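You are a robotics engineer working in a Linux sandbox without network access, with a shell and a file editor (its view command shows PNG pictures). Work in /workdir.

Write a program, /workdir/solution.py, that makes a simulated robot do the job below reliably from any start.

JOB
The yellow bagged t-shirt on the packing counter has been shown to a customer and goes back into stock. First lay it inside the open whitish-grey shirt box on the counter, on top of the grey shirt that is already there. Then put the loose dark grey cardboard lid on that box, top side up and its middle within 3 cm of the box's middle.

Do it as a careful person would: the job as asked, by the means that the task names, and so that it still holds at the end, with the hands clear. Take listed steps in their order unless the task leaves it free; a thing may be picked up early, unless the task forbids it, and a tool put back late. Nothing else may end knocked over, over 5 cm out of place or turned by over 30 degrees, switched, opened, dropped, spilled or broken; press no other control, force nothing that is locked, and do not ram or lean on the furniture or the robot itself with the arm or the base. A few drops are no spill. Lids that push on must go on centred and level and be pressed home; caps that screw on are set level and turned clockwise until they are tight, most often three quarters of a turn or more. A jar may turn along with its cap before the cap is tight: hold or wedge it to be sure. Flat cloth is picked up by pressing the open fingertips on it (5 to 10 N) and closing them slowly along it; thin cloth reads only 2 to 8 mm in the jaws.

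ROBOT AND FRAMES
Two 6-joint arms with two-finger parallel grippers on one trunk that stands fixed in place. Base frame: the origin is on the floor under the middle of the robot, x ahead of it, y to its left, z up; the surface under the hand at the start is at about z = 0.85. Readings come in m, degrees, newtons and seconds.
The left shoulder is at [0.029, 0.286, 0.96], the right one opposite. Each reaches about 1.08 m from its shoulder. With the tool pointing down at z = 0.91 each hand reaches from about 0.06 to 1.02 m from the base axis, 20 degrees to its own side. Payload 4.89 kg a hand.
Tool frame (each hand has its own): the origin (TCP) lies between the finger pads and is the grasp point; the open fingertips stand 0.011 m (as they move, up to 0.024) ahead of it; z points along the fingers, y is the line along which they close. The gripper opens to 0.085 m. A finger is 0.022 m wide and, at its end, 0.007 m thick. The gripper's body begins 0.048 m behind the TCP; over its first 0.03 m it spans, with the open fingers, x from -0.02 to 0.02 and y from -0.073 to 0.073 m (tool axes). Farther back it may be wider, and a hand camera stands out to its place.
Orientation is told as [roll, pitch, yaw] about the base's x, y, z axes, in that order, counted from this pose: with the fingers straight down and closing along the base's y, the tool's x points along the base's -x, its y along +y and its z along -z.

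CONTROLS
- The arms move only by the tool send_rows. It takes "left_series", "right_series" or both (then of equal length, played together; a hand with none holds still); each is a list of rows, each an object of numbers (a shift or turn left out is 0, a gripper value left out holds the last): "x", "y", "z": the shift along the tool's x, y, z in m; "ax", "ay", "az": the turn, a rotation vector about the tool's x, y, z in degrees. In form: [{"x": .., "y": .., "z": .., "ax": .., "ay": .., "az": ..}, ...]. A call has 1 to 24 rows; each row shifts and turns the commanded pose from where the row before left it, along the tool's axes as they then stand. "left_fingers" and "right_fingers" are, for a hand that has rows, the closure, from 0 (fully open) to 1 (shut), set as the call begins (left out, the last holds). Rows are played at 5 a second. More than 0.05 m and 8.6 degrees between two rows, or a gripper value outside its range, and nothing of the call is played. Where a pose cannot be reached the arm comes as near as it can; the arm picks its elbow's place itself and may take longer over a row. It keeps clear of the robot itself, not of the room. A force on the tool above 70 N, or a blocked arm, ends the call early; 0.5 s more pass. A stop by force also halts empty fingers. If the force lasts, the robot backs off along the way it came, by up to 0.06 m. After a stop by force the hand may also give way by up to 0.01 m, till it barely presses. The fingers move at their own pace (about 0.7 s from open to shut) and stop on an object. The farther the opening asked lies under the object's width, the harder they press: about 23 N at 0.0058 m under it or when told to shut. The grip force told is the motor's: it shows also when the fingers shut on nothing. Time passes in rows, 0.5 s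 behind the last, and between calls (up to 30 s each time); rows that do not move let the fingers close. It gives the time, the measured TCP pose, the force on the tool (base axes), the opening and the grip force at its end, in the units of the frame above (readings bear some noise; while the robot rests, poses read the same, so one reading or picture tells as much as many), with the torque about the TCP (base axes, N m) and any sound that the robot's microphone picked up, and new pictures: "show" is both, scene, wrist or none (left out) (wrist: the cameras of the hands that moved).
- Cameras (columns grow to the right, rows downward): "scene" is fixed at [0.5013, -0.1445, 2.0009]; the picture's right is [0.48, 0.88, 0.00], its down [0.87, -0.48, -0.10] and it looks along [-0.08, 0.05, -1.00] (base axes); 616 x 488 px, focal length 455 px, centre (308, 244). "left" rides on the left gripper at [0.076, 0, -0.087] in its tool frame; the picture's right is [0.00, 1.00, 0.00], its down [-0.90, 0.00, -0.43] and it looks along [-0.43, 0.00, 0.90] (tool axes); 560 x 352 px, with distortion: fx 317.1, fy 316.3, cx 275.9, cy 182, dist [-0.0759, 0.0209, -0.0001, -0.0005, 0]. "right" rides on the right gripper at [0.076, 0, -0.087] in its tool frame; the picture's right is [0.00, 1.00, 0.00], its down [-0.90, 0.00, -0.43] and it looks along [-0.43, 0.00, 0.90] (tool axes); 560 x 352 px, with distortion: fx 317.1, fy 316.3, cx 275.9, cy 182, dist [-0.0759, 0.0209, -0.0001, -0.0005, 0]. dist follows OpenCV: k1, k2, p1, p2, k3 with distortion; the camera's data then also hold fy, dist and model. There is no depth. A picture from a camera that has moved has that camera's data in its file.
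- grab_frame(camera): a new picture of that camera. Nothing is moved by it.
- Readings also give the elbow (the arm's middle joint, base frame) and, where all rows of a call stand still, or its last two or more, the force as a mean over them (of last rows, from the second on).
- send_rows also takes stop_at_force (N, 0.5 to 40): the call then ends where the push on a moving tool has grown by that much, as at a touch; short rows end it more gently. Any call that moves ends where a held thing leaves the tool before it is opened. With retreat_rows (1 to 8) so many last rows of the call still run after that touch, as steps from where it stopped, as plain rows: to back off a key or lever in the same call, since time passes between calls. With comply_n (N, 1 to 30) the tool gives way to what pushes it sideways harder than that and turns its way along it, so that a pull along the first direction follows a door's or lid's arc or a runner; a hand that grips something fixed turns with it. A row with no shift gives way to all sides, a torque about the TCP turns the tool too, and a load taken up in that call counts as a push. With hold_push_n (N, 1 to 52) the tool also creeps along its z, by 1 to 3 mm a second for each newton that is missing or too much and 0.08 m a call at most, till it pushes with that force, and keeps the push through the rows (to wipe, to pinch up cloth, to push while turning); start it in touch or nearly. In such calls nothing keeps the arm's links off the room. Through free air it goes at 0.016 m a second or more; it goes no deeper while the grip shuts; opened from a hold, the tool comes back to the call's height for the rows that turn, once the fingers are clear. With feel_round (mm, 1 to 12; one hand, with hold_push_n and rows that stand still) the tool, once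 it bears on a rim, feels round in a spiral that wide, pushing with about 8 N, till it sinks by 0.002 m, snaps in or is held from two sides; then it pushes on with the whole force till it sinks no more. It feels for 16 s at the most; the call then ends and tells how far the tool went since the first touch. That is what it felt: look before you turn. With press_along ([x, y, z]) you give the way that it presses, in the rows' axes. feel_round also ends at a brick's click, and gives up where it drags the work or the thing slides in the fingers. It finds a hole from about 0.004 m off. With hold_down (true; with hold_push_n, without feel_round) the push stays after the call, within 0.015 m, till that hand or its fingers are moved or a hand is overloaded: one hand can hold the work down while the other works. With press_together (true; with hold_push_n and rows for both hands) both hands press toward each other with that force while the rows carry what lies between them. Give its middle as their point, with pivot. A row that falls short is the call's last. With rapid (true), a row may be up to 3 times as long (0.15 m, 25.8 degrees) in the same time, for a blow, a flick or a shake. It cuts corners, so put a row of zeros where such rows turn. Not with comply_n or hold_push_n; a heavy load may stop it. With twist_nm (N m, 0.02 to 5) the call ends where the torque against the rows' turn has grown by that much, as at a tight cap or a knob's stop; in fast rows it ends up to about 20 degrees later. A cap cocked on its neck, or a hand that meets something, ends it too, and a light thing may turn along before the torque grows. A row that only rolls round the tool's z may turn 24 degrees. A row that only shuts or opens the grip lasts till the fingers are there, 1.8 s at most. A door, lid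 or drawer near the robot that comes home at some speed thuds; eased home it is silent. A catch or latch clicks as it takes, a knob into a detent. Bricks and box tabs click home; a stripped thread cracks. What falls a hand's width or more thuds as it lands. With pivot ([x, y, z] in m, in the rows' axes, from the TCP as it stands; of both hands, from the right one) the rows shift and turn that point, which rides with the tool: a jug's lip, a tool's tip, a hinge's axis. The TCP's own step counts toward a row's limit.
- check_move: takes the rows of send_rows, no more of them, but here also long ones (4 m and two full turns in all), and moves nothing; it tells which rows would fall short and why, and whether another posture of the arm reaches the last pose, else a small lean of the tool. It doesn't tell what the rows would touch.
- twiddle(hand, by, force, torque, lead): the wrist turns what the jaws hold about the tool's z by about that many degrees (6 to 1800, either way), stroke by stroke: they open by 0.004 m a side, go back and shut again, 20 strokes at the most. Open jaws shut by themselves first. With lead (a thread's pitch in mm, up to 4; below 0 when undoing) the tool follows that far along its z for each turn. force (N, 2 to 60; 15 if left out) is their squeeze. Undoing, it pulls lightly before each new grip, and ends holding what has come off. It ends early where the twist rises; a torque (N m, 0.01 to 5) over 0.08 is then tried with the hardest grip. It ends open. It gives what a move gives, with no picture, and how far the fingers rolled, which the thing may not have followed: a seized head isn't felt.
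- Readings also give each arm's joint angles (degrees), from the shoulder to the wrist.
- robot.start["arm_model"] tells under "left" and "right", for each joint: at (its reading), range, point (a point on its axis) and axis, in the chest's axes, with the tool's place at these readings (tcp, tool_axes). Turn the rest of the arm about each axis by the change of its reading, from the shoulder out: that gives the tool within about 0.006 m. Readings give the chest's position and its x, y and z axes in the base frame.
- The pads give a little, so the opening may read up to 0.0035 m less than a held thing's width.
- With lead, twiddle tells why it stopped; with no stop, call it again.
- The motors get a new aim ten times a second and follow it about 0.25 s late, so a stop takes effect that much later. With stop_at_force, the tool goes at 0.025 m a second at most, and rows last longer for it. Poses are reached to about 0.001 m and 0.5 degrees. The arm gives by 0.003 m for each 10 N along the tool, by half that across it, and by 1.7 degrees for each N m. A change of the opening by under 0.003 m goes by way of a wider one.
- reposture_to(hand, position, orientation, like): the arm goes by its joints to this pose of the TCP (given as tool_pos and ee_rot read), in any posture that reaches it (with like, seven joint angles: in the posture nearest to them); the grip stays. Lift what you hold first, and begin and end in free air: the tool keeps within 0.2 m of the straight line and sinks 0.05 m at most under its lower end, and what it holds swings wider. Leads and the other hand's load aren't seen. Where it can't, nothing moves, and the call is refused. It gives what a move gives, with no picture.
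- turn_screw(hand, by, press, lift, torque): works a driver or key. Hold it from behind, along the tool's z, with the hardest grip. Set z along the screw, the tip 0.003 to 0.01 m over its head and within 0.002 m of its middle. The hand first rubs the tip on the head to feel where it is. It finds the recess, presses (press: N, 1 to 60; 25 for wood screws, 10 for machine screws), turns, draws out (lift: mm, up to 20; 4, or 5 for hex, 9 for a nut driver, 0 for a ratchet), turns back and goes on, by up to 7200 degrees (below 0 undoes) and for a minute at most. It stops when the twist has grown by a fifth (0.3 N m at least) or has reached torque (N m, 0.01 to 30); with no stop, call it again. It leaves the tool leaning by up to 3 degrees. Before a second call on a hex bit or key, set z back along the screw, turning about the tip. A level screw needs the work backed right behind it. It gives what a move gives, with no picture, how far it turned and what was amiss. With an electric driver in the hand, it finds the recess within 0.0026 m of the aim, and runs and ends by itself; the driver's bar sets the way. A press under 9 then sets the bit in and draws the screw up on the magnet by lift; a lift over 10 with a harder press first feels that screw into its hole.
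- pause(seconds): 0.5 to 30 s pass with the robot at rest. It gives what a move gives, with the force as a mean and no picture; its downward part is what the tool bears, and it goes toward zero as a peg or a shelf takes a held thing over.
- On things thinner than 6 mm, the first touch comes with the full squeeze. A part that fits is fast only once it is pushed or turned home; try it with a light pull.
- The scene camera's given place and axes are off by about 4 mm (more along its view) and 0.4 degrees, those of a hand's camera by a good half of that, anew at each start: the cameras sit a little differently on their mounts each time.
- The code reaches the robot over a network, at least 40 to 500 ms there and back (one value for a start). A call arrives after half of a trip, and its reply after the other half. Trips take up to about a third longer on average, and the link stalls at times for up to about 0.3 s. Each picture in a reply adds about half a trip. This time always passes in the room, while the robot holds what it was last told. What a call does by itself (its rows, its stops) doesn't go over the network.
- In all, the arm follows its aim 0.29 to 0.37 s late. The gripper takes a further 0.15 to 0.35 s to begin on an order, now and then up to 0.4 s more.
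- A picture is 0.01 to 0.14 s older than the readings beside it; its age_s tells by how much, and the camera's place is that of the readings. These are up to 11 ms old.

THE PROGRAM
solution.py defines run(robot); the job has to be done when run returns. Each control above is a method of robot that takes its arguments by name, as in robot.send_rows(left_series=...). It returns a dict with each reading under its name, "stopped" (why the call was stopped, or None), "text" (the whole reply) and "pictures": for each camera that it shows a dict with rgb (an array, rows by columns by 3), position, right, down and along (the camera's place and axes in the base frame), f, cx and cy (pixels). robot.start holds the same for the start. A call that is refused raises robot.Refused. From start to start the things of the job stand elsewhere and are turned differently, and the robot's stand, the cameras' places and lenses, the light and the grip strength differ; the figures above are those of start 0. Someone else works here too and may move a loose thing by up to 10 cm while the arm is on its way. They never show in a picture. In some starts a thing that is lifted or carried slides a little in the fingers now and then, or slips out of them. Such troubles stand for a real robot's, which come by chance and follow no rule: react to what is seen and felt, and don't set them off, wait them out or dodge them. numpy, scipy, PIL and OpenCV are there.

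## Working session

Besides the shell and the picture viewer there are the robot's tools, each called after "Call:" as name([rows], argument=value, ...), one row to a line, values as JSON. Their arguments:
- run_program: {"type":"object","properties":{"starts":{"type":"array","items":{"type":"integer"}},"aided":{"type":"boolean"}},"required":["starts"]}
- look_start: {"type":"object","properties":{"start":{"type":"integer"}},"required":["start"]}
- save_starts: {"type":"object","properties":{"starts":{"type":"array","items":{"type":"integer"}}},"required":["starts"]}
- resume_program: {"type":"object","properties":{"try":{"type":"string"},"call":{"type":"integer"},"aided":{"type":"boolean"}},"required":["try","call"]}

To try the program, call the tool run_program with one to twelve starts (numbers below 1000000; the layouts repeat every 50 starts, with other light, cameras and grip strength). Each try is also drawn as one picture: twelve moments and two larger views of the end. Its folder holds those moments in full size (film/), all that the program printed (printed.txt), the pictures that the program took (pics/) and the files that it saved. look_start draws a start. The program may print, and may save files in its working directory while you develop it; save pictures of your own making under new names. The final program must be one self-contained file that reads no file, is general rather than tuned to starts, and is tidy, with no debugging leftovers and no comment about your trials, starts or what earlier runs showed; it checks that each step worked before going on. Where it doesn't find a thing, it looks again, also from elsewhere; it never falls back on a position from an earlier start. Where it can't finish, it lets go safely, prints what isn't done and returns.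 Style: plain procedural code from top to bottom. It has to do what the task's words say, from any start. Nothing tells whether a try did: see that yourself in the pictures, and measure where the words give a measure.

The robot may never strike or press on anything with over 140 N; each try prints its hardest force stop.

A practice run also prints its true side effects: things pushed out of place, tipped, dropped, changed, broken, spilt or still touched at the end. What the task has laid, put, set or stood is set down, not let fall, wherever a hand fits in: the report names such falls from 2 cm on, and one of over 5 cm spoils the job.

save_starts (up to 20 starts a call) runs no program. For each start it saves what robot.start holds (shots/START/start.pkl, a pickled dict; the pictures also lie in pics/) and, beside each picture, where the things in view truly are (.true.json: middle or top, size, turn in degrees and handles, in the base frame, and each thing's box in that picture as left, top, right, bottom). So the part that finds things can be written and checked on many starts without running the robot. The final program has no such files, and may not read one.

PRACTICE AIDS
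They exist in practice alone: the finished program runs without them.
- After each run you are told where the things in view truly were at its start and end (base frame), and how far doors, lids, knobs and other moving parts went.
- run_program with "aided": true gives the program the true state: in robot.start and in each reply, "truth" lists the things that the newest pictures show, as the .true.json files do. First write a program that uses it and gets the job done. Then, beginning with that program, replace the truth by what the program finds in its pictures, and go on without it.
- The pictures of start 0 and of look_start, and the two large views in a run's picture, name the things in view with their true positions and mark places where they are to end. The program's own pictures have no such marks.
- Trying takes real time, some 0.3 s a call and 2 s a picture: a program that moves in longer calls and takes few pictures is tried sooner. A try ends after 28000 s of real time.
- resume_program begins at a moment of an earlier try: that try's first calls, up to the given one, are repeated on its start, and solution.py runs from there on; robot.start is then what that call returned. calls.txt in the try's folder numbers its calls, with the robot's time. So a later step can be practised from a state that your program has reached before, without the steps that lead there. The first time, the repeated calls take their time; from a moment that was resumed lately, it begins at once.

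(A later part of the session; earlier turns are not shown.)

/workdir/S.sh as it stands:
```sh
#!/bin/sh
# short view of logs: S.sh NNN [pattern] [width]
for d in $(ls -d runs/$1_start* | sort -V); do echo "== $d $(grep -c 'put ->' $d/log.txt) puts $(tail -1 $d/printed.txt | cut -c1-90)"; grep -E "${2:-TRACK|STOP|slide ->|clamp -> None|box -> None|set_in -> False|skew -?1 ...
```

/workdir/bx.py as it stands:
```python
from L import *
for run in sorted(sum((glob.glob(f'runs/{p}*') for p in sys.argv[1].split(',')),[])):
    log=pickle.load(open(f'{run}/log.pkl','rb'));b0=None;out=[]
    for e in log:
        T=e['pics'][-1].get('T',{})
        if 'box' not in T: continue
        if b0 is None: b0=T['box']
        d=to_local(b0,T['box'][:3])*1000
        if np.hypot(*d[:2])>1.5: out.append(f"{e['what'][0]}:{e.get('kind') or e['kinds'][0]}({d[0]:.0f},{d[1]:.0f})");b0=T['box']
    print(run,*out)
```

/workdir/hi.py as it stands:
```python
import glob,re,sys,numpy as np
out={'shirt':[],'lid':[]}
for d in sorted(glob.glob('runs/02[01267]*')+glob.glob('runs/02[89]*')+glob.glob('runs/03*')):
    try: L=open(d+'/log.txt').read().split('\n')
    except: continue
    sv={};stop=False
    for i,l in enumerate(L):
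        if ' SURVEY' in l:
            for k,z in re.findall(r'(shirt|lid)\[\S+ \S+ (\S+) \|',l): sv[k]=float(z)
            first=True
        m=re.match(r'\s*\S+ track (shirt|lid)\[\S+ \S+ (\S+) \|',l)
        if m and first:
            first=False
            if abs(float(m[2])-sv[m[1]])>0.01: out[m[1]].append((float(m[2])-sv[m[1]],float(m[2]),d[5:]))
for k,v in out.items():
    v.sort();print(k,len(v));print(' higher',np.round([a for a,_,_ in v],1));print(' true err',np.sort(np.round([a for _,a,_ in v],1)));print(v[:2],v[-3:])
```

Call:
run_program(starts=[82,182,232,103,105,125,101,104,108,116,135,114], aided=true)

```text
start 82: the program ran to its end; ended at 348 s after 161 calls; force stops 0; side effects: none; picture: runs/028_start82/film.png
truly, at the start (base frame, m): bagged t-shirt middle [0.647, 0.19, 0.863], turned 91.0 degrees; dark-lidded Brindleshaw shirt box top [0.618, -0.119, 0.853], turned 90.0 degrees; dark-lidded Brindleshaw shirt box lid middle [0.58, -0.37, 0.908], turned 90.0 degrees; dark-lidded Brindleshaw shirt box middle [0.618, -0.119, 0.892], turned 90.0 degrees; black-marked Brivenn t-shirt carton middle [0.58, -0.37, 0.886], turned 90.0 degrees; cash box key middle [0.756, -0.509, 0.886], turned to 0.0 degrees (shut 0.0, open 90.0); cash box lid middle [0.841, -0.51, 0.913], turned to -0.0 degrees (shut 0.0, open 105.0); cash box middle [0.84, -0.51, 0.88], turned 90.0 degrees; bagged t-shirt middle [0.618, -0.119, 0.867], turned 90.0 degrees; ink pad middle [0.913, -0.27, 0.858], turned -90.0 degrees
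truly, at the end (base frame, m): dark-lidded Brindleshaw shirt box lid middle [0.617, -0.117, 0.92], turned 90.0 degrees; dark-lidded Brindleshaw shirt box middle [0.618, -0.118, 0.892], turned 90.0 degrees
truly, parts that move: cash box key turns from 0 (shut) to 90 (open) degrees: 0 at the start, 0 to 0 on the way, 0 at the end; cash box lid turns from 0 (shut) to 105 (open) degrees: -0 at the start, -0 to -0 on the way, -0 at the end; top packing counter drawer slides from 0 (shut) to 488 (open) mm: 0 at the start, 0 to 0 on the way, 0 at the end
Done: the shirt is in the box and the lid is on.

start 182: the program ran to its end; ended at 415 s after 190 calls; force stops 0; side effects: none; picture: runs/028_start182/film.png
truly, at the start (base frame, m): bagged t-shirt middle [0.647, 0.19, 0.863], turned 91.0 degrees; dark-lidded Brindleshaw shirt box top [0.618, -0.119, 0.853], turned 90.0 degrees; dark-lidded Brindleshaw shirt box lid middle [0.58, -0.37, 0.908], turned 90.0 degrees; dark-lidded Brindleshaw shirt box middle [0.618, -0.119, 0.892], turned 90.0 degrees; black-marked Brivenn t-shirt carton middle [0.58, -0.37, 0.886], turned 90.0 degrees; bagged t-shirt middle [0.618, -0.119, 0.867], turned 90.0 degrees
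truly, at the end (base frame, m): dark-lidded Brindleshaw shirt box lid middle [0.618, -0.117, 0.92], turned 89.0 degrees; dark-lidded Brindleshaw shirt box middle [0.618, -0.117, 0.892], turned 90.0 degrees
truly, parts that move: cash box key turns from 0 (shut) to 90 (open) degrees: 0 at the start, 0 to 0 on the way, 0 at the end; cash box lid turns from 0 (shut) to 105 (open) degrees: -0 at the start, -0 to -0 on the way, -0 at the end; top packing counter drawer slides from 0 (shut) to 488 (open) mm: 0 at the start, 0 to 0 on the way, 0 at the end
Done: the shirt is in the box and the lid is on.

start 232: the program ran to its end; ended at 327 s after 156 calls; force stops 0; side effects: none; picture: runs/028_start232/film.png
truly, at the start (base frame, m): bagged t-shirt middle [0.647, 0.19, 0.863], turned 91.0 degrees; dark-lidded Brindleshaw shirt box top [0.618, -0.119, 0.853], turned 90.0 degrees; dark-lidded Brindleshaw shirt box lid middle [0.58, -0.37, 0.908], turned 90.0 degrees; dark-lidded Brindleshaw shirt box middle [0.618, -0.119, 0.892], turned 90.0 degrees; black-marked Brivenn t-shirt carton middle [0.58, -0.37, 0.886], turned 90.0 degrees; lid middle [0.9, 0.15, 1.06], turned -90.0 degrees; cash box key middle [0.756, -0.509, 0.886], turned to 0.0 degrees (shut 0.0, open 90.0); bagged t-shirt middle [0.618, -0.119, 0.867], turned 90.0 degrees; cash box lid middle [0.841, -0.51, 0.913], turned to -0.0 degrees (shut 0.0, open 105.0); water bottle middle [0.9, 0.15, 0.956], turned -90.0 degrees; cash box middle [0.84, -0.51, 0.88], turned 90.0 degrees
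truly, at the end (base frame, m): dark-lidded Brindleshaw shirt box lid middle [0.618, -0.118, 0.92], turned 90.0 degrees; dark-lidded Brindleshaw shirt box middle [0.618, -0.119, 0.892], turned 90.0 degrees
truly, parts that move: cash box key turns from 0 (shut) to 90 (open) degrees: 0 at the start, 0 to 0 on the way, 0 at the end; cash box lid turns from 0 (shut) to 105 (open) degrees: -0 at the start, -0 to -0 on the way, -0 at the end; top packing counter drawer slides from 0 (shut) to 488 (open) mm: 0 at the start, 0 to 0 on the way, 0 at the end
Done: the shirt is in the box and the lid is on.

start 103: the program ran to its end; ended at 451 s after 181 calls; force stops 0; side effects: none; picture: runs/028_start103/film.png
truly, at the start (base frame, m): bagged t-shirt middle [0.541, 0.28, 0.863], turned 90.0 degrees; dark-lidded Brindleshaw shirt box top [0.659, 0.008, 0.853], turned 75.0 degrees; dark-lidded Brindleshaw shirt box lid middle [0.58, -0.37, 0.908], turned 90.0 degrees; dark-lidded Brindleshaw shirt box middle [0.659, 0.008, 0.892], turned 75.0 degrees; black-marked Brivenn t-shirt carton middle [0.58, -0.37, 0.886], turned 90.0 degrees; bagged t-shirt middle [0.659, 0.008, 0.867], turned 75.0 degrees; ink pad middle [0.831, -0.27, 0.858], turned -90.0 degrees; cash box key middle [0.756, -0.509, 0.886], turned to 0.0 degrees (shut 0.0, open 90.0)
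truly, at the end (base frame, m): dark-lidded Brindleshaw shirt box lid middle [0.66, 0.007, 0.92], turned 75.0 degrees; dark-lidded Brindleshaw shirt box middle [0.659, 0.008, 0.892], turned 75.0 degrees
truly, parts that move: cash box key turns from 0 (shut) to 90 (open) degrees: 0 at the start, 0 to 0 on the way, 0 at the end; cash box lid turns from 0 (shut) to 105 (open) degrees: -0 at the start, -0 to -0 on the way, -0 at the end; shop scale tare button slides from 0 (shut) to 2 (open) mm: -0 at the start, -0 to -0 on the way, -0 at the end
Done: the shirt is in the box and the lid is on.

start 105: the program ran to its end; ended at 336 s after 160 calls; force stops 0; side effects: none; picture: runs/028_start105/film.png
truly, at the start (base frame, m): bagged t-shirt middle [0.605, 0.229, 0.863], turned 86.0 degrees; dark-lidded Brindleshaw shirt box top [0.611, 0.0, 0.853], turned 90.0 degrees; dark-lidded Brindleshaw shirt box lid middle [0.53, -0.32, 0.908], turned 90.0 degrees; dark-lidded Brindleshaw shirt box middle [0.611, 0.0, 0.892], turned 90.0 degrees; black-marked Brivenn t-shirt carton middle [0.53, -0.32, 0.886], turned 90.0 degrees; cash box key middle [0.706, -0.459, 0.886], turned to 0.0 degrees (shut 0.0, open 90.0); lid middle [0.85, 0.2, 1.06], turned -90.0 degrees; cash box lid middle [0.791, -0.46, 0.913], turned to -0.0 degrees (shut 0.0, open 105.0); bagged t-shirt middle [0.611, 0.0, 0.867], turned 90.0 degrees; cash box middle [0.79, -0.46, 0.88], turned 90.0 degrees; water bottle middle [0.85, 0.2, 0.956], turned -90.0 degrees; ink pad middle [0.841, -0.22, 0.858], turned -90.0 degrees; tumbler middle [0.85, 0.32, 0.896], turned -90.0 degrees
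truly, at the end (base frame, m): dark-lidded Brindleshaw shirt box lid middle [0.612, -0.001, 0.92], turned 89.0 degrees; dark-lidded Brindleshaw shirt box middle [0.611, 0.0, 0.892], turned 90.0 degrees; shop scale tare button middle [0.507, -0.86, 0.914], slid to -0.0 (shut 0.0, open 0.002)
truly, parts that move: cash box key turns from 0 (shut) to 90 (open) degrees: 0 at the start, 0 to 0 on the way, 0 at the end; cash box lid turns from 0 (shut) to 105 (open) degrees: -0 at the start, -0 to -0 on the way, -0 at the end; top packing counter drawer slides from 0 (shut) to 488 (open) mm: 0 at the start, 0 to 0 on the way, 0 at the end; shop scale tare button slides from 0 (shut) to 2 (open) mm: -0 at the start, -0 to -0 on the way, -0 at the end
Done: the shirt is in the box and the lid is on.

start 125: the program ran to its end; ended at 337 s after 157 calls; force stops 0; side effects: none; picture: runs/028_start125/film.png
truly, at the start (base frame, m): bagged t-shirt middle [0.601, 0.224, 0.863], turned 81.0 degrees; dark-lidded Brindleshaw shirt box top [0.667, -0.018, 0.853], turned -91.0 degrees; dark-lidded Brindleshaw shirt box lid middle [0.63, -0.37, 0.908], turned 90.0 degrees; dark-lidded Brindleshaw shirt box middle [0.667, -0.018, 0.892], turned -91.0 degrees; bagged t-shirt middle [0.667, -0.018, 0.867], turned -91.0 degrees; lid middle [0.95, 0.15, 1.06], turned -90.0 degrees
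truly, at the end (base frame, m): dark-lidded Brindleshaw shirt box lid middle [0.665, -0.018, 0.92], turned 88.0 degrees; dark-lidded Brindleshaw shirt box middle [0.667, -0.018, 0.892], turned -91.0 degrees
truly, parts that move: cash box key turns from 0 (shut) to 90 (open) degrees: 0 at the start, 0 to 0 on the way, 0 at the end; cash box lid turns from 0 (shut) to 105 (open) degrees: -0 at the start, -0 to -0 on the way, -0 at the end; top packing counter drawer slides from 0 (shut) to 488 (open) mm: 0 at the start, 0 to 0 on the way, 0 at the end
Done: the shirt is in the box and the lid is on.

start 101: the program ran to its end; ended at 410 s after 178 calls; force stops 0; side effects: none; picture: runs/028_start101/film.png
truly, at the start (base frame, m): bagged t-shirt middle [0.455, 0.315, 0.863], turned 95.0 degrees; dark-lidded Brindleshaw shirt box top [0.598, 0.027, 0.853], turned 77.0 degrees; dark-lidded Brindleshaw shirt box lid middle [0.53, -0.32, 0.908], turned 90.0 degrees; dark-lidded Brindleshaw shirt box middle [0.598, 0.027, 0.892], turned 77.0 degrees; black-marked Brivenn t-shirt carton middle [0.53, -0.32, 0.886], turned 90.0 degrees; bagged t-shirt middle [0.598, 0.027, 0.867], turned 77.0 degrees; lid middle [0.85, 0.2, 1.06], turned -90.0 degrees; ink pad middle [0.754, -0.22, 0.858], turned -90.0 degrees; water bottle middle [0.85, 0.2, 0.956], turned -90.0 degrees; cash box key middle [0.706, -0.459, 0.886], turned to 0.0 degrees (shut 0.0, open 90.0); tumbler middle [0.85, 0.32, 0.896], turned -90.0 degrees; cash box lid middle [0.791, -0.46, 0.913], turned to -0.0 degrees (shut 0.0, open 105.0)
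truly, at the end (base frame, m): dark-lidded Brindleshaw shirt box lid middle [0.597, 0.028, 0.92], turned 76.0 degrees; dark-lidded Brindleshaw shirt box middle [0.598, 0.027, 0.892], turned 77.0 degrees; shop scale tare button middle [0.506, -0.86, 0.914], slid to -0.0 (shut 0.0, open 0.002); handkerchief middle [0.529, 0.682, 0.863]; tabletop ironing board middle [0.53, 0.68, 0.856], turned 90.0 degrees
truly, parts that move: cash box key turns from 0 (shut) to 90 (open) degrees: 0 at the start, 0 to 0 on the way, 0 at the end; cash box lid turns from 0 (shut) to 105 (open) degrees: -0 at the start, -0 to -0 on the way, -0 at the end; top packing counter drawer slides from 0 (shut) to 488 (open) mm: 0 at the start, 0 to 0 on the way, 0 at the end; shop scale tare button slides from 0 (shut) to 2 (open) mm: -0 at the start, -0 to -0 on the way, -0 at the end
Done: the shirt is in the box and the lid is on.

start 104: the program ran to its end; ended at 288 s after 126 calls; force stops 0; side effects: none; picture: runs/028_start104/film.png
truly, at the start (base frame, m): bagged t-shirt middle [0.576, 0.265, 0.863], turned 90.0 degrees; dark-lidded Brindleshaw shirt box top [0.653, -0.019, 0.853], turned -100.0 degrees; dark-lidded Brindleshaw shirt box lid middle [0.58, -0.37, 0.908], turned 90.0 degrees; dark-lidded Brindleshaw shirt box middle [0.653, -0.019, 0.892], turned -100.0 degrees; black-marked Brivenn t-shirt carton middle [0.58, -0.37, 0.886], turned 90.0 degrees; bagged t-shirt middle [0.653, -0.019, 0.867], turned -100.0 degrees; ink pad middle [0.803, -0.27, 0.858], turned -90.0 degrees; cash box key middle [0.756, -0.509, 0.886], turned to 0.0 degrees (shut 0.0, open 90.0)
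truly, at the end (base frame, m): dark-lidded Brindleshaw shirt box lid middle [0.651, -0.017, 0.92], turned 80.0 degrees; dark-lidded Brindleshaw shirt box middle [0.653, -0.018, 0.892], turned -100.0 degrees
truly, parts that move: cash box key turns from 0 (shut) to 90 (open) degrees: 0 at the start, 0 to 0 on the way, 0 at the end; cash box lid turns from 0 (shut) to 105 (open) degrees: -0 at the start, -0 to -0 on the way, -0 at the end
Done: the shirt is in the box and the lid is on.

start 108: the program ran to its end; ended at 274 s after 138 calls; force stops 0; side effects: none; picture: runs/028_start108/film.png
truly, at the start (base frame, m): bagged t-shirt middle [0.62, 0.181, 0.863], turned 70.0 degrees; dark-lidded Brindleshaw shirt box top [0.68, -0.085, 0.853], turned 90.0 degrees; dark-lidded Brindleshaw shirt box lid middle [0.63, -0.37, 0.908], turned 90.0 degrees; dark-lidded Brindleshaw shirt box middle [0.68, -0.085, 0.892], turned 90.0 degrees; black-marked Brivenn t-shirt carton middle [0.63, -0.37, 0.886], turned 90.0 degrees; bagged t-shirt middle [0.68, -0.085, 0.867], turned 90.0 degrees; cash box key middle [0.806, -0.509, 0.886], turned to 0.0 degrees (shut 0.0, open 90.0); ink pad middle [0.91, -0.305, 0.858], turned -90.0 degrees; cash box lid middle [0.891, -0.51, 0.913], turned to -0.0 degrees (shut 0.0, open 105.0); water bottle middle [0.95, 0.15, 0.956], turned -90.0 degrees
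truly, at the end (base frame, m): dark-lidded Brindleshaw shirt box lid middle [0.68, -0.085, 0.92], turned 90.0 degrees; dark-lidded Brindleshaw shirt box middle [0.68, -0.085, 0.892], turned 90.0 degrees
truly, parts that move: cash box key turns from 0 (shut) to 90 (open) degrees: 0 at the start, 0 to 0 on the way, 0 at the end; cash box lid turns from 0 (shut) to 105 (open) degrees: -0 at the start, -0 to -0 on the way, -0 at the end
Done: the shirt is in the box and the lid is on.

start 116: the program ran to its end; ended at 334 s after 158 calls; force stops 0; side effects: none; picture: runs/028_start116/film.png
truly, at the start (base frame, m): bagged t-shirt middle [0.677, 0.368, 0.863], turned 91.0 degrees; dark-lidded Brindleshaw shirt box top [0.566, 0.04, 0.853], turned -67.0 degrees; dark-lidded Brindleshaw shirt box lid middle [0.58, -0.27, 0.908], turned 90.0 degrees; dark-lidded Brindleshaw shirt box middle [0.566, 0.04, 0.892], turned -67.0 degrees; black-marked Brivenn t-shirt carton middle [0.58, -0.27, 0.886], turned 90.0 degrees; bagged t-shirt middle [0.566, 0.04, 0.867], turned -67.0 degrees; lid middle [0.9, 0.25, 1.06], turned -90.0 degrees; cash box key middle [0.756, -0.409, 0.886], turned to 0.0 degrees (shut 0.0, open 90.0); water bottle middle [0.9, 0.25, 0.956], turned -90.0 degrees
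truly, at the end (base frame, m): dark-lidded Brindleshaw shirt box lid middle [0.566, 0.041, 0.92], turned 113.0 degrees; shop scale tare button middle [0.556, -0.81, 0.914], slid to -0.0 (shut 0.0, open 0.002)
truly, parts that move: cash box key turns from 0 (shut) to 90 (open) degrees: 0 at the start, 0 to 0 on the way, 0 at the end; cash box lid turns from 0 (shut) to 105 (open) degrees: -0 at the start, -0 to -0 on the way, -0 at the end; top packing counter drawer slides from 0 (shut) to 488 (open) mm: 0 at the start, 0 to 0 on the way, 0 at the end; shop scale tare button slides from 0 (shut) to 2 (open) mm: -0 at the start, -0 to -0 on the way, -0 at the end
Done: the shirt is in the box and the lid is on.

start 135: the program ran to its end; ended at 317 s after 134 calls; force stops 0; side effects: none; picture: runs/028_start135/film.png
truly, at the start (base frame, m): bagged t-shirt middle [0.683, 0.276, 0.863], turned 59.0 degrees; dark-lidded Brindleshaw shirt box top [0.724, 0.0, 0.853], turned 90.0 degrees; dark-lidded Brindleshaw shirt box lid middle [0.63, -0.32, 0.908], turned 90.0 degrees; dark-lidded Brindleshaw shirt box middle [0.724, 0.0, 0.892], turned 90.0 degrees; black-marked Brivenn t-shirt carton middle [0.63, -0.32, 0.886], turned 90.0 degrees
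truly, at the end (base frame, m): dark-lidded Brindleshaw shirt box lid middle [0.725, 0.0, 0.92], turned 89.0 degrees; dark-lidded Brindleshaw shirt box middle [0.724, 0.0, 0.892], turned 90.0 degrees
truly, parts that move: cash box key turns from 0 (shut) to 90 (open) degrees: 0 at the start, 0 to 0 on the way, 0 at the end; cash box lid turns from 0 (shut) to 105 (open) degrees: -0 at the start, -0 to -0 on the way, -0 at the end
Done: the shirt is in the box and the lid is on.

start 114: the program ran to its end; ended at 260 s after 134 calls; force stops 0; side effects: none; picture: runs/028_start114/film.png
truly, at the start (base frame, m): bagged t-shirt middle [0.575, 0.364, 0.863], turned 79.0 degrees; dark-lidded Brindleshaw shirt box top [0.557, 0.068, 0.853], turned -98.0 degrees; dark-lidded Brindleshaw shirt box lid middle [0.58, -0.32, 0.908], turned 90.0 degrees; dark-lidded Brindleshaw shirt box middle [0.557, 0.068, 0.892], turned -98.0 degrees; black-marked Brivenn t-shirt carton middle [0.58, -0.32, 0.886], turned 90.0 degrees; bagged t-shirt middle [0.557, 0.068, 0.867], turned -98.0 degrees; ink pad middle [0.826, -0.22, 0.858], turned -90.0 degrees; lid middle [0.9, 0.2, 1.06], turned -90.0 degrees
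truly, at the end (base frame, m): dark-lidded Brindleshaw shirt box lid middle [0.558, 0.07, 0.92], turned 82.0 degrees; dark-lidded Brindleshaw shirt box middle [0.557, 0.07, 0.892], turned -98.0 degrees
truly, parts that move: cash box key turns from 0 (shut) to 90 (open) degrees: 0 at the start, 0 to 0 on the way, 0 at the end; cash box lid turns from 0 (shut) to 105 (open) degrees: -0 at the start, -0 to -0 on the way, -0 at the end; top packing counter drawer slides from 0 (shut) to 488 (open) mm: 0 at the start, 0 to 0 on the way, 0 at the end
Done: the shirt is in the box and the lid is on.
```

```bash
cd /workdir; ./S.sh 028; python3 bx.py 028 | grep "("; grep -h plan_grip runs/028_start{82,182,232}/log.txt | cut -c1-70; python3 hi.py | grep -A3 "true err" | tail -3; python3 hi.py | tail -3
```

```text
== runs/028_start82 3 puts Done: the shirt is in the box and the lid is on.
 205.0 slide -> None F -2.3 7.0 half 0.5391
== runs/028_start101 4 puts Done: the shirt is in the box and the lid is on.
  76.1 TRACK shirt MOVED
  76.1 slide -> None F -0.5 0.4 half 0.5219
 146.8 slide -> None F -2.1 6.7 half 0.5352
== runs/028_start103 4 puts Done: the shirt is in the box and the lid is on.
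  77.9 TRACK shirt MOVED
  77.9 slide -> None F -0.2 1.2 half 0.5121
 158.5 slide -> None F -2.0 7.4 half 0.5305
== runs/028_start104 2 puts Done: the shirt is in the box and the lid is on.
== runs/028_start105 3 puts Done: the shirt is in the box and the lid is on.
  77.6 slide -> None F -2.3 6.1 half 0.5236
== runs/028_start108 2 puts Done: the shirt is in the box and the lid is on.
== runs/028_start114 2 puts Done: the shirt is in the box and the lid is on.
== runs/028_start116 3 puts Done: the shirt is in the box and the lid is on.
  77.6 slide -> None F -0.9 8.8 half 0.5573
== runs/028_start125 3 puts Done: the shirt is in the box and the lid is on.
  77.6 slide -> None F -2.1 7.9 half 0.5168
== runs/028_start135 2 puts Done: the shirt is in the box and the lid is on.
== runs/028_start182 4 puts Done: the shirt is in the box and the lid is on.
  77.2 TRACK shirt MOVED
  77.2 clamp -> None F 0.3 0.5 half 0.0963
 279.4 slide -> None F -2.4 7.2 half 0.5364
== runs/028_start232 3 puts Done: the shirt is in the box and the lid is on.
 192.1 slide -> None F -3.3 7.5 half 0.5401
runs/028_start114 s:lid(-0,2)
runs/028_start182 s:lid(0,2)
  49.5 plan_grip -> 0.6480 0.1881 0.8752 0.0 0.0 1.0 skew 0 F -0.4 0.6
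 182.3 plan_grip -> 0.5800 -0.3881 0.9277 0.1 -0.0 0.1 skew 0 F -0.0 -
 258.2 plan_grip -> 0.5826 -0.3828 0.9237 -0.1 0.0 0.1 skew 0 F 0.0 0.
  47.6 plan_grip -> 0.6483 0.1892 0.8761 0.0 -0.0 1.1 skew 0 F 0.4 0.6
 127.2 plan_grip -> 0.7085 0.1968 0.8762 0.0 -0.0 1.0 skew 0 F 0.0 0.0
 255.8 plan_grip -> 0.5794 -0.3786 0.9270 0.1 -0.0 0.2 skew 0 F -0.5 1
 331.8 plan_grip -> 0.5803 -0.3720 0.9265 0.1 -0.0 0.5 skew 0 F -0.5 1
  47.3 plan_grip -> 0.6494 0.1902 0.8752 0.0 -0.0 1.0 skew 0 F -0.2 -0
 169.8 plan_grip -> 0.5799 -0.3890 0.9267 0.1 -0.0 0.1 skew 0 F 0.0 0.
 243.1 plan_grip -> 0.5816 -0.3821 0.9235 0.0 -0.0 0.1 skew 0 F -0.2 0
 -0.3 -0.3 -0.3 -0.3 -0.3 -0.2 -0.2 -0.2 -0.2 -0.2 -0.2 -0.2 -0.2 -0.2
 -0.2 -0.1 -0.1 -0.1 -0.  -0.  -0.  -0.   0.  -0.  -0.   0.  -0.  -0.
 -0.  -0.   0.   0.1  0.1  0.1  0.1  0.1  0.1  0.1  0.2  0.2  0.2  0.2
 -0.  -0.   0.   0.1  0.1  0.1  0.1  0.1  0.1  0.1  0.2  0.2  0.2  0.2
  0.2  0.3  0.3  0.3  0.3  0.4  0.4  0.4  0.4  0.6  0.8  1.1  3.9  7.5]
[(-3.4, -0.0, '022_start38'), (-3.1999999999999997, 0.1, '022_start78')] [(2.4000000000000004, 1.1, '028_start82'), (4.699999999999999, 0.6, '027_start50'), (5.0, 7.5, '027_start82')]
```

Call:
run_program(starts=[202,206,209,210,211,212,213,215,217,218,219,220], aided=true)

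```text
start 202: the program ran to its end; ended at 350 s after 160 calls; force stops 0; side effects: none; picture: runs/029_start202/film.png
truly, at the start (base frame, m): bagged t-shirt middle [0.432, 0.356, 0.863], turned -4.0 degrees; dark-lidded Brindleshaw shirt box top [0.537, 0.052, 0.853], turned -86.0 degrees; dark-lidded Brindleshaw shirt box lid middle [0.53, -0.27, 0.908], turned 90.0 degrees; dark-lidded Brindleshaw shirt box middle [0.537, 0.052, 0.892], turned -86.0 degrees; black-marked Brivenn t-shirt carton middle [0.53, -0.27, 0.886], turned 90.0 degrees; ink pad middle [0.76, -0.17, 0.858], turned -90.0 degrees; cash box key middle [0.706, -0.409, 0.886], turned to 0.0 degrees (shut 0.0, open 90.0); cash box lid middle [0.791, -0.41, 0.913], turned to -0.0 degrees (shut 0.0, open 105.0); cash box middle [0.79, -0.41, 0.88], turned 90.0 degrees; bagged t-shirt middle [0.537, 0.052, 0.867], turned -86.0 degrees; lid middle [0.85, 0.25, 1.06], turned -90.0 degrees
truly, at the end (base frame, m): dark-lidded Brindleshaw shirt box lid middle [0.537, 0.052, 0.92], turned 94.0 degrees; dark-lidded Brindleshaw shirt box middle [0.537, 0.053, 0.892], turned -86.0 degrees; shop scale tare button middle [0.506, -0.81, 0.914], slid to -0.0 (shut 0.0, open 0.002)
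truly, parts that move: cash box key turns from 0 (shut) to 90 (open) degrees: 0 at the start, 0 to 0 on the way, 0 at the end; cash box lid turns from 0 (shut) to 105 (open) degrees: -0 at the start, -0 to -0 on the way, -0 at the end; top packing counter drawer slides from 0 (shut) to 488 (open) mm: 0 at the start, 0 to 0 on the way, 0 at the end; shop scale tare button slides from 0 (shut) to 2 (open) mm: -0 at the start, -0 to -0 on the way, -0 at the end
Done: the shirt is in the box and the lid is on.

start 206: the program ran to its end; ended at 440 s after 185 calls; force stops 0; side effects: none; picture: runs/029_start206/film.png
truly, at the start (base frame, m): bagged t-shirt middle [0.581, 0.278, 0.863], turned 111.0 degrees; dark-lidded Brindleshaw shirt box top [0.672, -0.027, 0.853], turned -87.0 degrees; dark-lidded Brindleshaw shirt box lid middle [0.58, -0.32, 0.908], turned 90.0 degrees; dark-lidded Brindleshaw shirt box middle [0.672, -0.027, 0.892], turned -87.0 degrees; black-marked Brivenn t-shirt carton middle [0.58, -0.32, 0.886], turned 90.0 degrees; bagged t-shirt middle [0.672, -0.027, 0.867], turned -87.0 degrees; ink pad middle [0.806, -0.22, 0.858], turned -90.0 degrees; lid middle [0.9, 0.2, 1.06], turned -90.0 degrees; cash box key middle [0.756, -0.459, 0.886], turned to 0.0 degrees (shut 0.0, open 90.0); water bottle middle [0.9, 0.2, 0.956], turned -90.0 degrees
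truly, at the end (base frame, m): dark-lidded Brindleshaw shirt box lid middle [0.671, -0.027, 0.92], turned 92.0 degrees; dark-lidded Brindleshaw shirt box middle [0.672, -0.027, 0.892], turned -87.0 degrees
truly, parts that move: cash box key turns from 0 (shut) to 90 (open) degrees: 0 at the start, 0 to 0 on the way, 0 at the end; cash box lid turns from 0 (shut) to 105 (open) degrees: -0 at the start, -0 to -0 on the way, -0 at the end; top packing counter drawer slides from 0 (shut) to 488 (open) mm: 0 at the start, 0 to 0 on the way, 0 at the end
Done: the shirt is in the box and the lid is on.

start 209: the program ran to its end; ended at 416 s after 183 calls; force stops 0; side effects: none; picture: runs/029_start209/film.png
truly, at the start (base frame, m): bagged t-shirt middle [0.542, 0.401, 0.863], turned 76.0 degrees; dark-lidded Brindleshaw shirt box top [0.622, 0.059, 0.853], turned -97.0 degrees; dark-lidded Brindleshaw shirt box lid middle [0.58, -0.27, 0.908], turned 90.0 degrees; dark-lidded Brindleshaw shirt box middle [0.622, 0.059, 0.892], turned -97.0 degrees; black-marked Brivenn t-shirt carton middle [0.58, -0.27, 0.886], turned 90.0 degrees; bagged t-shirt middle [0.622, 0.059, 0.867], turned -97.0 degrees; cash box key middle [0.756, -0.409, 0.886], turned to 0.0 degrees (shut 0.0, open 90.0); ink pad middle [0.829, -0.17, 0.858], turned -90.0 degrees; lid middle [0.9, 0.25, 1.06], turned -90.0 degrees; cash box lid middle [0.841, -0.41, 0.913], turned to -0.0 degrees (shut 0.0, open 105.0)
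truly, at the end (base frame, m): dark-lidded Brindleshaw shirt box lid middle [0.621, 0.058, 0.92], turned 82.0 degrees; dark-lidded Brindleshaw shirt box middle [0.622, 0.059, 0.892], turned -97.0 degrees; shop scale tare button middle [0.556, -0.81, 0.914], slid to -0.0 (shut 0.0, open 0.002)
truly, parts that move: cash box key turns from 0 (shut) to 90 (open) degrees: 0 at the start, 0 to 0 on the way, 0 at the end; cash box lid turns from 0 (shut) to 105 (open) degrees: -0 at the start, -0 to -0 on the way, -0 at the end; top packing counter drawer slides from 0 (shut) to 488 (open) mm: 0 at the start, 0 to 0 on the way, 0 at the end; shop scale tare button slides from 0 (shut) to 2 (open) mm: -0 at the start, -0 to -0 on the way, -0 at the end
Done: the shirt is in the box and the lid is on.

start 210: the program ran to its end; ended at 670 s after 207 calls; force stops 0; side effects: none; picture: runs/029_start210/film.png
truly, at the start (base frame, m): bagged t-shirt middle [0.654, 0.299, 0.863], turned -5.0 degrees; dark-lidded Brindleshaw shirt box top [0.523, -0.02, 0.853], turned 79.0 degrees; dark-lidded Brindleshaw shirt box lid middle [0.53, -0.32, 0.908], turned 90.0 degrees; dark-lidded Brindleshaw shirt box middle [0.523, -0.02, 0.892], turned 79.0 degrees; lid middle [0.85, 0.2, 1.06], turned -90.0 degrees; water bottle middle [0.85, 0.2, 0.956], turned -90.0 degrees; black-marked Brivenn t-shirt carton middle [0.53, -0.32, 0.886], turned 90.0 degrees; bagged t-shirt middle [0.523, -0.02, 0.867], turned 79.0 degrees; tumbler middle [0.85, 0.32, 0.896], turned -90.0 degrees; ink pad middle [0.81, -0.181, 0.858], turned -90.0 degrees; tape dispenser middle [0.86, -0.02, 0.886], turned -90.0 degrees
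truly, at the end (base frame, m): bagged t-shirt middle [0.692, 0.232, 0.863], turned -6.0 degrees; dark-lidded Brindleshaw shirt box top [0.523, -0.02, 0.853], turned 79.0 degrees; dark-lidded Brindleshaw shirt box lid middle [0.53, -0.32, 0.908], turned 90.0 degrees; dark-lidded Brindleshaw shirt box middle [0.523, -0.02, 0.892], turned 79.0 degrees; shop scale tare button middle [0.506, -0.86, 0.914], slid to -0.0 (shut 0.0, open 0.002); handkerchief middle [0.529, 0.682, 0.863]; tabletop ironing board middle [0.53, 0.68, 0.856], turned 90.0 degrees
truly, parts that move: shop scale tare button slides from 0 (shut) to 2 (open) mm: -0 at the start, -0 to -0 on the way, -0 at the end; cash box key turns from 0 (shut) to 90 (open) degrees: 0 at the start, 0 to 0 on the way, 0 at the end; cash box lid turns from 0 (shut) to 105 (open) degrees: -0 at the start, -0 to -0 on the way, -0 at the end
Not done: the shirt is not known to be in the box, and the lid is not on (the shirt could not be brought into the box).

start 211: the program ran to its end; ended at 274 s after 135 calls; force stops 0; side effects: none; picture: runs/029_start211/film.png
truly, at the start (base frame, m): bagged t-shirt middle [0.585, 0.36, 0.863], turned -105.0 degrees; dark-lidded Brindleshaw shirt box top [0.608, 0.062, 0.853], turned 107.0 degrees; dark-lidded Brindleshaw shirt box lid middle [0.58, -0.32, 0.908], turned 90.0 degrees; dark-lidded Brindleshaw shirt box middle [0.608, 0.062, 0.892], turned 107.0 degrees; black-marked Brivenn t-shirt carton middle [0.58, -0.32, 0.886], turned 90.0 degrees; lid middle [0.9, 0.2, 1.06], turned -90.0 degrees; bagged t-shirt middle [0.608, 0.062, 0.867], turned 107.0 degrees; water bottle middle [0.9, 0.2, 0.956], turned -90.0 degrees; tumbler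 middle [0.9, 0.32, 0.896], turned -90.0 degrees; ink pad middle [0.86, -0.19, 0.858], turned -90.0 degrees
truly, at the end (base frame, m): dark-lidded Brindleshaw shirt box lid middle [0.608, 0.061, 0.92], turned 107.0 degrees; dark-lidded Brindleshaw shirt box middle [0.608, 0.06, 0.892], turned 107.0 degrees
truly, parts that move: cash box key turns from 0 (shut) to 90 (open) degrees: 0 at the start, 0 to 0 on the way, 0 at the end; cash box lid turns from 0 (shut) to 105 (open) degrees: -0 at the start, -0 to -0 on the way, -0 at the end; top packing counter drawer slides from 0 (shut) to 488 (open) mm: 0 at the start, 0 to 0 on the way, 0 at the end
Done: the shirt is in the box and the lid is on.

start 212: the program ran to its end; ended at 344 s after 164 calls; force stops 0; side effects: none; picture: runs/029_start212/film.png
truly, at the start (base frame, m): bagged t-shirt middle [0.599, 0.271, 0.863], turned -39.0 degrees; dark-lidded Brindleshaw shirt box top [0.63, -0.04, 0.853], turned 90.0 degrees; dark-lidded Brindleshaw shirt box lid middle [0.58, -0.32, 0.908], turned 90.0 degrees; dark-lidded Brindleshaw shirt box middle [0.63, -0.04, 0.892], turned 90.0 degrees; bagged t-shirt middle [0.63, -0.04, 0.867], turned 90.0 degrees; lid middle [0.9, 0.2, 1.06], turned -90.0 degrees; water bottle middle [0.9, 0.2, 0.956], turned -90.0 degrees; cash box key middle [0.756, -0.459, 0.886], turned to 0.0 degrees (shut 0.0, open 90.0); ink pad middle [0.86, -0.26, 0.858], turned -90.0 degrees; tumbler middle [0.9, 0.32, 0.896], turned -90.0 degrees
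truly, at the end (base frame, m): dark-lidded Brindleshaw shirt box lid middle [0.63, -0.039, 0.92], turned 90.0 degrees; dark-lidded Brindleshaw shirt box middle [0.63, -0.039, 0.892], turned 90.0 degrees
truly, parts that move: cash box key turns from 0 (shut) to 90 (open) degrees: 0 at the start, 0 to 0 on the way, 0 at the end; cash box lid turns from 0 (shut) to 105 (open) degrees: -0 at the start, -0 to -0 on the way, -0 at the end; top packing counter drawer slides from 0 (shut) to 488 (open) mm: 0 at the start, 0 to 0 on the way, 0 at the end
Done: the shirt is in the box and the lid is on.

start 213: the program ran to its end; ended at 308 s after 132 calls; force stops 0; side effects: none; picture: runs/029_start213/film.png
truly, at the start (base frame, m): bagged t-shirt middle [0.57, 0.306, 0.863], turned 90.0 degrees; dark-lidded Brindleshaw shirt box top [0.605, -0.014, 0.853], turned -84.0 degrees; dark-lidded Brindleshaw shirt box lid middle [0.58, -0.37, 0.908], turned 90.0 degrees; dark-lidded Brindleshaw shirt box middle [0.605, -0.014, 0.892], turned -84.0 degrees; black-marked Brivenn t-shirt carton middle [0.58, -0.37, 0.886], turned 90.0 degrees; bagged t-shirt middle [0.605, -0.014, 0.867], turned -84.0 degrees; water bottle middle [0.9, 0.15, 0.956], turned -90.0 degrees
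truly, at the end (base frame, m): dark-lidded Brindleshaw shirt box lid middle [0.605, -0.014, 0.92], turned 97.0 degrees; dark-lidded Brindleshaw shirt box middle [0.605, -0.014, 0.892], turned -84.0 degrees
truly, parts that move: cash box key turns from 0 (shut) to 90 (open) degrees: 0 at the start, 0 to 0 on the way, 0 at the end; cash box lid turns from 0 (shut) to 105 (open) degrees: -0 at the start, -0 to -0 on the way, -0 at the end; top packing counter drawer slides from 0 (shut) to 488 (open) mm: 0 at the start, 0 to 0 on the way, 0 at the end
Done: the shirt is in the box and the lid is on.

start 215: the program ran to its end; ended at 265 s after 141 calls; force stops 0; side effects: none; picture: runs/029_start215/film.png
truly, at the start (base frame, m): bagged t-shirt middle [0.656, 0.311, 0.863], turned 93.0 degrees; dark-lidded Brindleshaw shirt box top [0.67, -0.064, 0.853], turned 102.0 degrees; dark-lidded Brindleshaw shirt box lid middle [0.63, -0.37, 0.908], turned 90.0 degrees; dark-lidded Brindleshaw shirt box middle [0.67, -0.064, 0.892], turned 102.0 degrees; bagged t-shirt middle [0.67, -0.064, 0.867], turned 102.0 degrees; lid middle [0.95, 0.15, 1.06], turned -90.0 degrees
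truly, at the end (base frame, m): dark-lidded Brindleshaw shirt box lid middle [0.668, -0.065, 0.92], turned 102.0 degrees; dark-lidded Brindleshaw shirt box middle [0.67, -0.064, 0.892], turned 102.0 degrees
truly, parts that move: cash box key turns from 0 (shut) to 90 (open) degrees: 0 at the start, 0 to 0 on the way, 0 at the end; cash box lid turns from 0 (shut) to 105 (open) degrees: -0 at the start, -0 to -0 on the way, -0 at the end; top packing counter drawer slides from 0 (shut) to 488 (open) mm: 0 at the start, 0 to 0 on the way, 0 at the end
Done: the shirt is in the box and the lid is on.

start 217: the program ran to its end; ended at 312 s after 136 calls; force stops 0; side effects: none; picture: runs/029_start217/film.png
truly, at the start (base frame, m): bagged t-shirt middle [0.612, 0.319, 0.863], turned -126.0 degrees; dark-lidded Brindleshaw shirt box top [0.571, 0.0, 0.853], turned 90.0 degrees; dark-lidded Brindleshaw shirt box lid middle [0.58, -0.32, 0.908], turned 90.0 degrees; dark-lidded Brindleshaw shirt box middle [0.571, 0.0, 0.892], turned 90.0 degrees; black-marked Brivenn t-shirt carton middle [0.58, -0.32, 0.886], turned 90.0 degrees; bagged t-shirt middle [0.571, 0.0, 0.867], turned 90.0 degrees; lid middle [0.9, 0.2, 1.06], turned -90.0 degrees
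truly, at the end (base frame, m): dark-lidded Brindleshaw shirt box lid middle [0.571, 0.0, 0.92], turned 90.0 degrees; dark-lidded Brindleshaw shirt box middle [0.571, 0.0, 0.892], turned 90.0 degrees
truly, parts that move: cash box key turns from 0 (shut) to 90 (open) degrees: 0 at the start, 0 to 0 on the way, 0 at the end; cash box lid turns from 0 (shut) to 105 (open) degrees: -0 at the start, -0 to -0 on the way, -0 at the end; top packing counter drawer slides from 0 (shut) to 488 (open) mm: 0 at the start, 0 to 0 on the way, 0 at the end
Done: the shirt is in the box and the lid is on.

start 218: the program ran to its end; ended at 313 s after 131 calls; force stops 0; side effects: none; picture: runs/029_start218/film.png
truly, at the start (base frame, m): bagged t-shirt middle [0.545, 0.278, 0.863], turned -70.0 degrees; dark-lidded Brindleshaw shirt box top [0.594, -0.022, 0.853], turned 80.0 degrees; dark-lidded Brindleshaw shirt box lid middle [0.58, -0.37, 0.908], turned 90.0 degrees; dark-lidded Brindleshaw shirt box middle [0.594, -0.022, 0.892], turned 80.0 degrees; black-marked Brivenn t-shirt carton middle [0.58, -0.37, 0.886], turned 90.0 degrees; bagged t-shirt middle [0.594, -0.022, 0.867], turned 80.0 degrees; lid middle [0.9, 0.15, 1.06], turned -90.0 degrees; ink pad middle [0.812, -0.27, 0.858], turned -90.0 degrees; water bottle middle [0.9, 0.15, 0.956], turned -90.0 degrees
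truly, at the end (base frame, m): dark-lidded Brindleshaw shirt box lid middle [0.594, -0.021, 0.92], turned 80.0 degrees; dark-lidded Brindleshaw shirt box middle [0.594, -0.021, 0.892], turned 80.0 degrees
truly, parts that move: cash box lid turns from 0 (shut) to 105 (open) degrees: -0 at the start, -0 to -0 on the way, -0 at the end; cash box key turns from 0 (shut) to 90 (open) degrees: 0 at the start, 0 to 0 on the way, 0 at the end; top packing counter drawer slides from 0 (shut) to 488 (open) mm: 0 at the start, 0 to 0 on the way, 0 at the end
Done: the shirt is in the box and the lid is on.

start 219: the program ran to its end; ended at 316 s after 128 calls; force stops 0; side effects: none; picture: runs/029_start219/film.png
truly, at the start (base frame, m): bagged t-shirt middle [0.634, 0.306, 0.863], turned -72.0 degrees; dark-lidded Brindleshaw shirt box top [0.655, 0.019, 0.853], turned -83.0 degrees; dark-lidded Brindleshaw shirt box lid middle [0.58, -0.32, 0.908], turned 90.0 degrees; dark-lidded Brindleshaw shirt box middle [0.655, 0.019, 0.892], turned -83.0 degrees; black-marked Brivenn t-shirt carton middle [0.58, -0.32, 0.886], turned 90.0 degrees; bagged t-shirt middle [0.655, 0.019, 0.867], turned -83.0 degrees; lid middle [0.9, 0.2, 1.06], turned -90.0 degrees; water bottle middle [0.9, 0.2, 0.956], turned -90.0 degrees
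truly, at the end (base frame, m): dark-lidded Brindleshaw shirt box lid middle [0.656, 0.017, 0.92], turned 96.0 degrees; dark-lidded Brindleshaw shirt box middle [0.655, 0.016, 0.892], turned -83.0 degrees
truly, parts that move: cash box lid turns from 0 (shut) to 105 (open) degrees: -0 at the start, -0 to -0 on the way, -0 at the end; cash box key turns from 0 (shut) to 90 (open) degrees: 0 at the start, 0 to 0 on the way, 0 at the end; top packing counter drawer slides from 0 (shut) to 488 (open) mm: 0 at the start, 0 to 0 on the way, 0 at the end
Done: the shirt is in the box and the lid is on.

start 220: the program ran to its end; ended at 343 s after 163 calls; force stops 0; side effects: none; picture: runs/029_start220/film.png
truly, at the start (base frame, m): bagged t-shirt middle [0.57, 0.309, 0.863], turned -125.0 degrees; dark-lidded Brindleshaw shirt box top [0.52, 0.0, 0.853], turned 90.0 degrees; dark-lidded Brindleshaw shirt box lid middle [0.53, -0.32, 0.908], turned 90.0 degrees; dark-lidded Brindleshaw shirt box middle [0.52, 0.0, 0.892], turned 90.0 degrees; black-marked Brivenn t-shirt carton middle [0.53, -0.32, 0.886], turned 90.0 degrees; ink pad middle [0.75, -0.22, 0.858], turned -90.0 degrees; bagged t-shirt middle [0.52, 0.0, 0.867], turned 90.0 degrees; cash box key middle [0.706, -0.459, 0.886], turned to 0.0 degrees (shut 0.0, open 90.0); cash box lid middle [0.791, -0.46, 0.913], turned to -0.0 degrees (shut 0.0, open 105.0); water bottle middle [0.85, 0.2, 0.956], turned -90.0 degrees; cash box middle [0.79, -0.46, 0.88], turned 90.0 degrees
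truly, at the end (base frame, m): dark-lidded Brindleshaw shirt box lid middle [0.52, 0.002, 0.92], turned 90.0 degrees; dark-lidded Brindleshaw shirt box middle [0.52, 0.001, 0.892], turned 90.0 degrees; shop scale tare button middle [0.506, -0.86, 0.914], slid to -0.0 (shut 0.0, open 0.002); handkerchief middle [0.529, 0.682, 0.863]
truly, parts that move: cash box key turns from 0 (shut) to 90 (open) degrees: 0 at the start, 0 to 0 on the way, 0 at the end; cash box lid turns from 0 (shut) to 105 (open) degrees: -0 at the start, -0 to -0 on the way, -0 at the end; top packing counter drawer slides from 0 (shut) to 488 (open) mm: 0 at the start, 0 to 0 on the way, 0 at the end; shop scale tare button slides from 0 (shut) to 2 (open) mm: -0 at the start, -0 to -0 on the way, -0 at the end
Done: the shirt is in the box and the lid is on.
```

```bash
cd /workdir; grep -v "^ *[0-9.]* *\. " runs/029_start210/log.txt | grep -v "search\|  fit\|in_place\|put ->" | cut -c1-250
```

```text
  49.3 SURVEY 8 lid[-0.5 0.1 2.7 | -0.0 -0.0 0.3 tilt0] box[-0.7 -0.7 1.2 | 0.0 -0.0 0.1 tilt0] shirt[-1.8 -1.1 -0.3 | -0.0 -0.0 -0.4 tilt0]
  49.3 plan_grip -> 0.6549 0.2971 0.8757 0.0 0.0 -95.4 skew -12.0 F -0.1 1.0 half 0.5409
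  87.3 STOP stopped in row 3 (left hand): the force on the tool changed  {'left': '0.7274 0.2933 0.9029 -12.0 -11.9 -95.3', 'right': '0.5836 0.2994 0.9029 12.0 12.1 -95.1'} []
  87.3 clamp -> None F 0.0 1.5 half 0.0976
 137.9 SURVEY 8 lid[-0.4 -0.1 2.4 | -0.0 -0.0 0.3 tilt0] box[-0.7 -0.7 1.2 | -0.0 0.0 0.1 tilt0] shirt[-1.4 -1.4 -0.1 | -0.0 0.0 0.0 tilt0]
 137.9 plan_grip -> 0.6933 0.2305 0.8759 0.0 -0.0 -96.0 skew -12.0 F 0.1 -0.4 half 0.5158
 163.1 STOP stopped in row 1 (left hand): the force on the tool changed  {'left': '0.7625 0.2300 0.9730 -11.7 -12.0 -96.0', 'right': '0.6174 0.2334 0.9745 12.3 11.9 -96.2'} []
 163.1 clamp -> None F -0.9 -0.7 half 0.0980
 212.7 SURVEY 8 lid[-0.4 0.0 2.6 | -0.0 -0.0 0.4 tilt0] box[-0.5 -0.6 1.3 | 0.0 -0.0 0.1 tilt0] shirt[-1.3 -1.4 -0.1 | -0.0 -0.0 0.0 tilt0]
 212.7 plan_grip -> 0.6933 0.2305 0.8759 0.0 0.0 -96.0 skew -12.0 F 0.2 -0.1 half 0.5141
 234.9 STOP stopped in row 1 (left hand): the force on the tool changed  {'left': '0.7654 0.2263 0.9889 -12.1 -11.8 -96.2', 'right': '0.6261 0.2322 0.9882 11.9 12.0 -95.9'} []
 234.9 clamp -> None F -1.1 1.4 half 0.0953
 284.4 SURVEY 8 lid[-0.4 -0.0 2.5 | -0.0 -0.0 0.3 tilt0] box[-0.6 -0.8 1.2 | -0.0 0.0 0.1 tilt0] shirt[-1.4 -1.5 -0.1 | -0.0 -0.0 0.1 tilt0]
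 284.4 plan_grip -> 0.6933 0.2305 0.8759 0.0 0.0 -95.9 skew -12.0 F -0.1 -0.5 half 0.5142
 307.7 STOP stopped in row 2 (left hand): the force on the tool changed  {'left': '0.7645 0.2322 0.9551 -12.0 -12.2 -96.1', 'right': '0.6214 0.2349 0.9521 11.9 11.9 -96.0'} []
 307.7 clamp -> None F 0.2 0.0 half 0.0970
 357.0 SURVEY 8 lid[-0.5 0.0 2.8 | 0.0 0.0 0.3 tilt0] box[-0.5 -0.9 1.1 | -0.0 0.0 0.1 tilt0] shirt[-1.4 -1.4 -0.0 | -0.0 -0.0 0.1 tilt0]
 357.0 plan_grip -> 0.6933 0.2305 0.8760 0.0 0.0 -95.9 skew -12.0 F -0.5 0.4 half 0.5134
 378.5 STOP stopped in row 1 (left hand): the force on the tool changed  {'left': '0.7630 0.2291 0.9736 -12.1 -12.0 -95.9', 'right': '0.6231 0.2312 0.9771 12.2 12.0 -95.8'} []
 378.5 clamp -> None F -0.4 0.8 half 0.0953
 428.0 SURVEY 8 lid[-0.4 -0.1 2.6 | 0.0 -0.0 0.3 tilt0] box[-0.4 -0.7 1.2 | -0.0 0.0 0.1 tilt0] shirt[-1.4 -1.6 -0.0 | -0.0 -0.0 0.0 tilt0]
 428.0 plan_grip -> 0.6934 0.2305 0.8760 0.0 0.0 -96.0 skew -12.0 F 0.4 0.4 half 0.5125
 451.3 STOP stopped in row 1 (left hand): the force on the tool changed  {'left': '0.7631 0.2258 0.9773 -11.9 -11.7 -95.9', 'right': '0.6240 0.2321 0.9768 11.9 11.9 -95.9'} []
 451.3 clamp -> None F -0.3 0.0 half 0.0952
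 499.4 SURVEY 8 lid[-0.4 -0.1 2.5 | 0.0 -0.0 0.3 tilt0] box[-0.5 -0.8 1.2 | -0.0 0.0 0.1 tilt0] shirt[-1.5 -1.3 -0.1 | -0.0 0.0 0.0 tilt0]
 499.4 plan_grip -> 0.6932 0.2304 0.8759 0.0 -0.0 -96.0 skew -12.0 F -0.1 0.7 half 0.5150
 523.5 STOP stopped in row 1 (left hand): the force on the tool changed  {'left': '0.7634 0.2259 0.9814 -12.0 -12.0 -96.0', 'right': '0.6208 0.2335 0.9834 12.0 11.9 -96.2'} []
 523.5 clamp -> None F -0.8 0.1 half 0.0969
 574.0 SURVEY 8 lid[-0.4 0.0 2.5 | -0.0 -0.0 0.3 tilt0] box[-0.6 -0.7 1.2 | 0.0 -0.0 0.1 tilt0] shirt[-1.4 -1.4 -0.1 | -0.0 0.0 0.0 tilt0]
 574.0 plan_grip -> 0.6933 0.2304 0.8759 0.0 -0.0 -96.0 skew -12.0 F 0.0 -0.9 half 0.5160
 602.4 STOP stopped in row 1 (left hand): the force on the tool changed  {'left': '0.7628 0.2321 0.9738 -11.8 -11.9 -96.0', 'right': '0.6196 0.2326 0.9705 11.9 12.0 -95.6'} []
 602.4 clamp -> None F -0.6 0.8 half 0.0970
 655.0 SURVEY 8 lid[-0.6 0.1 2.5 | 0.0 -0.0 0.3 tilt0] box[-0.4 -0.7 1.1 | 0.0 0.0 0.1 tilt0] shirt[-1.4 -1.5 -0.1 | -0.0 0.0 0.1 tilt0]
```

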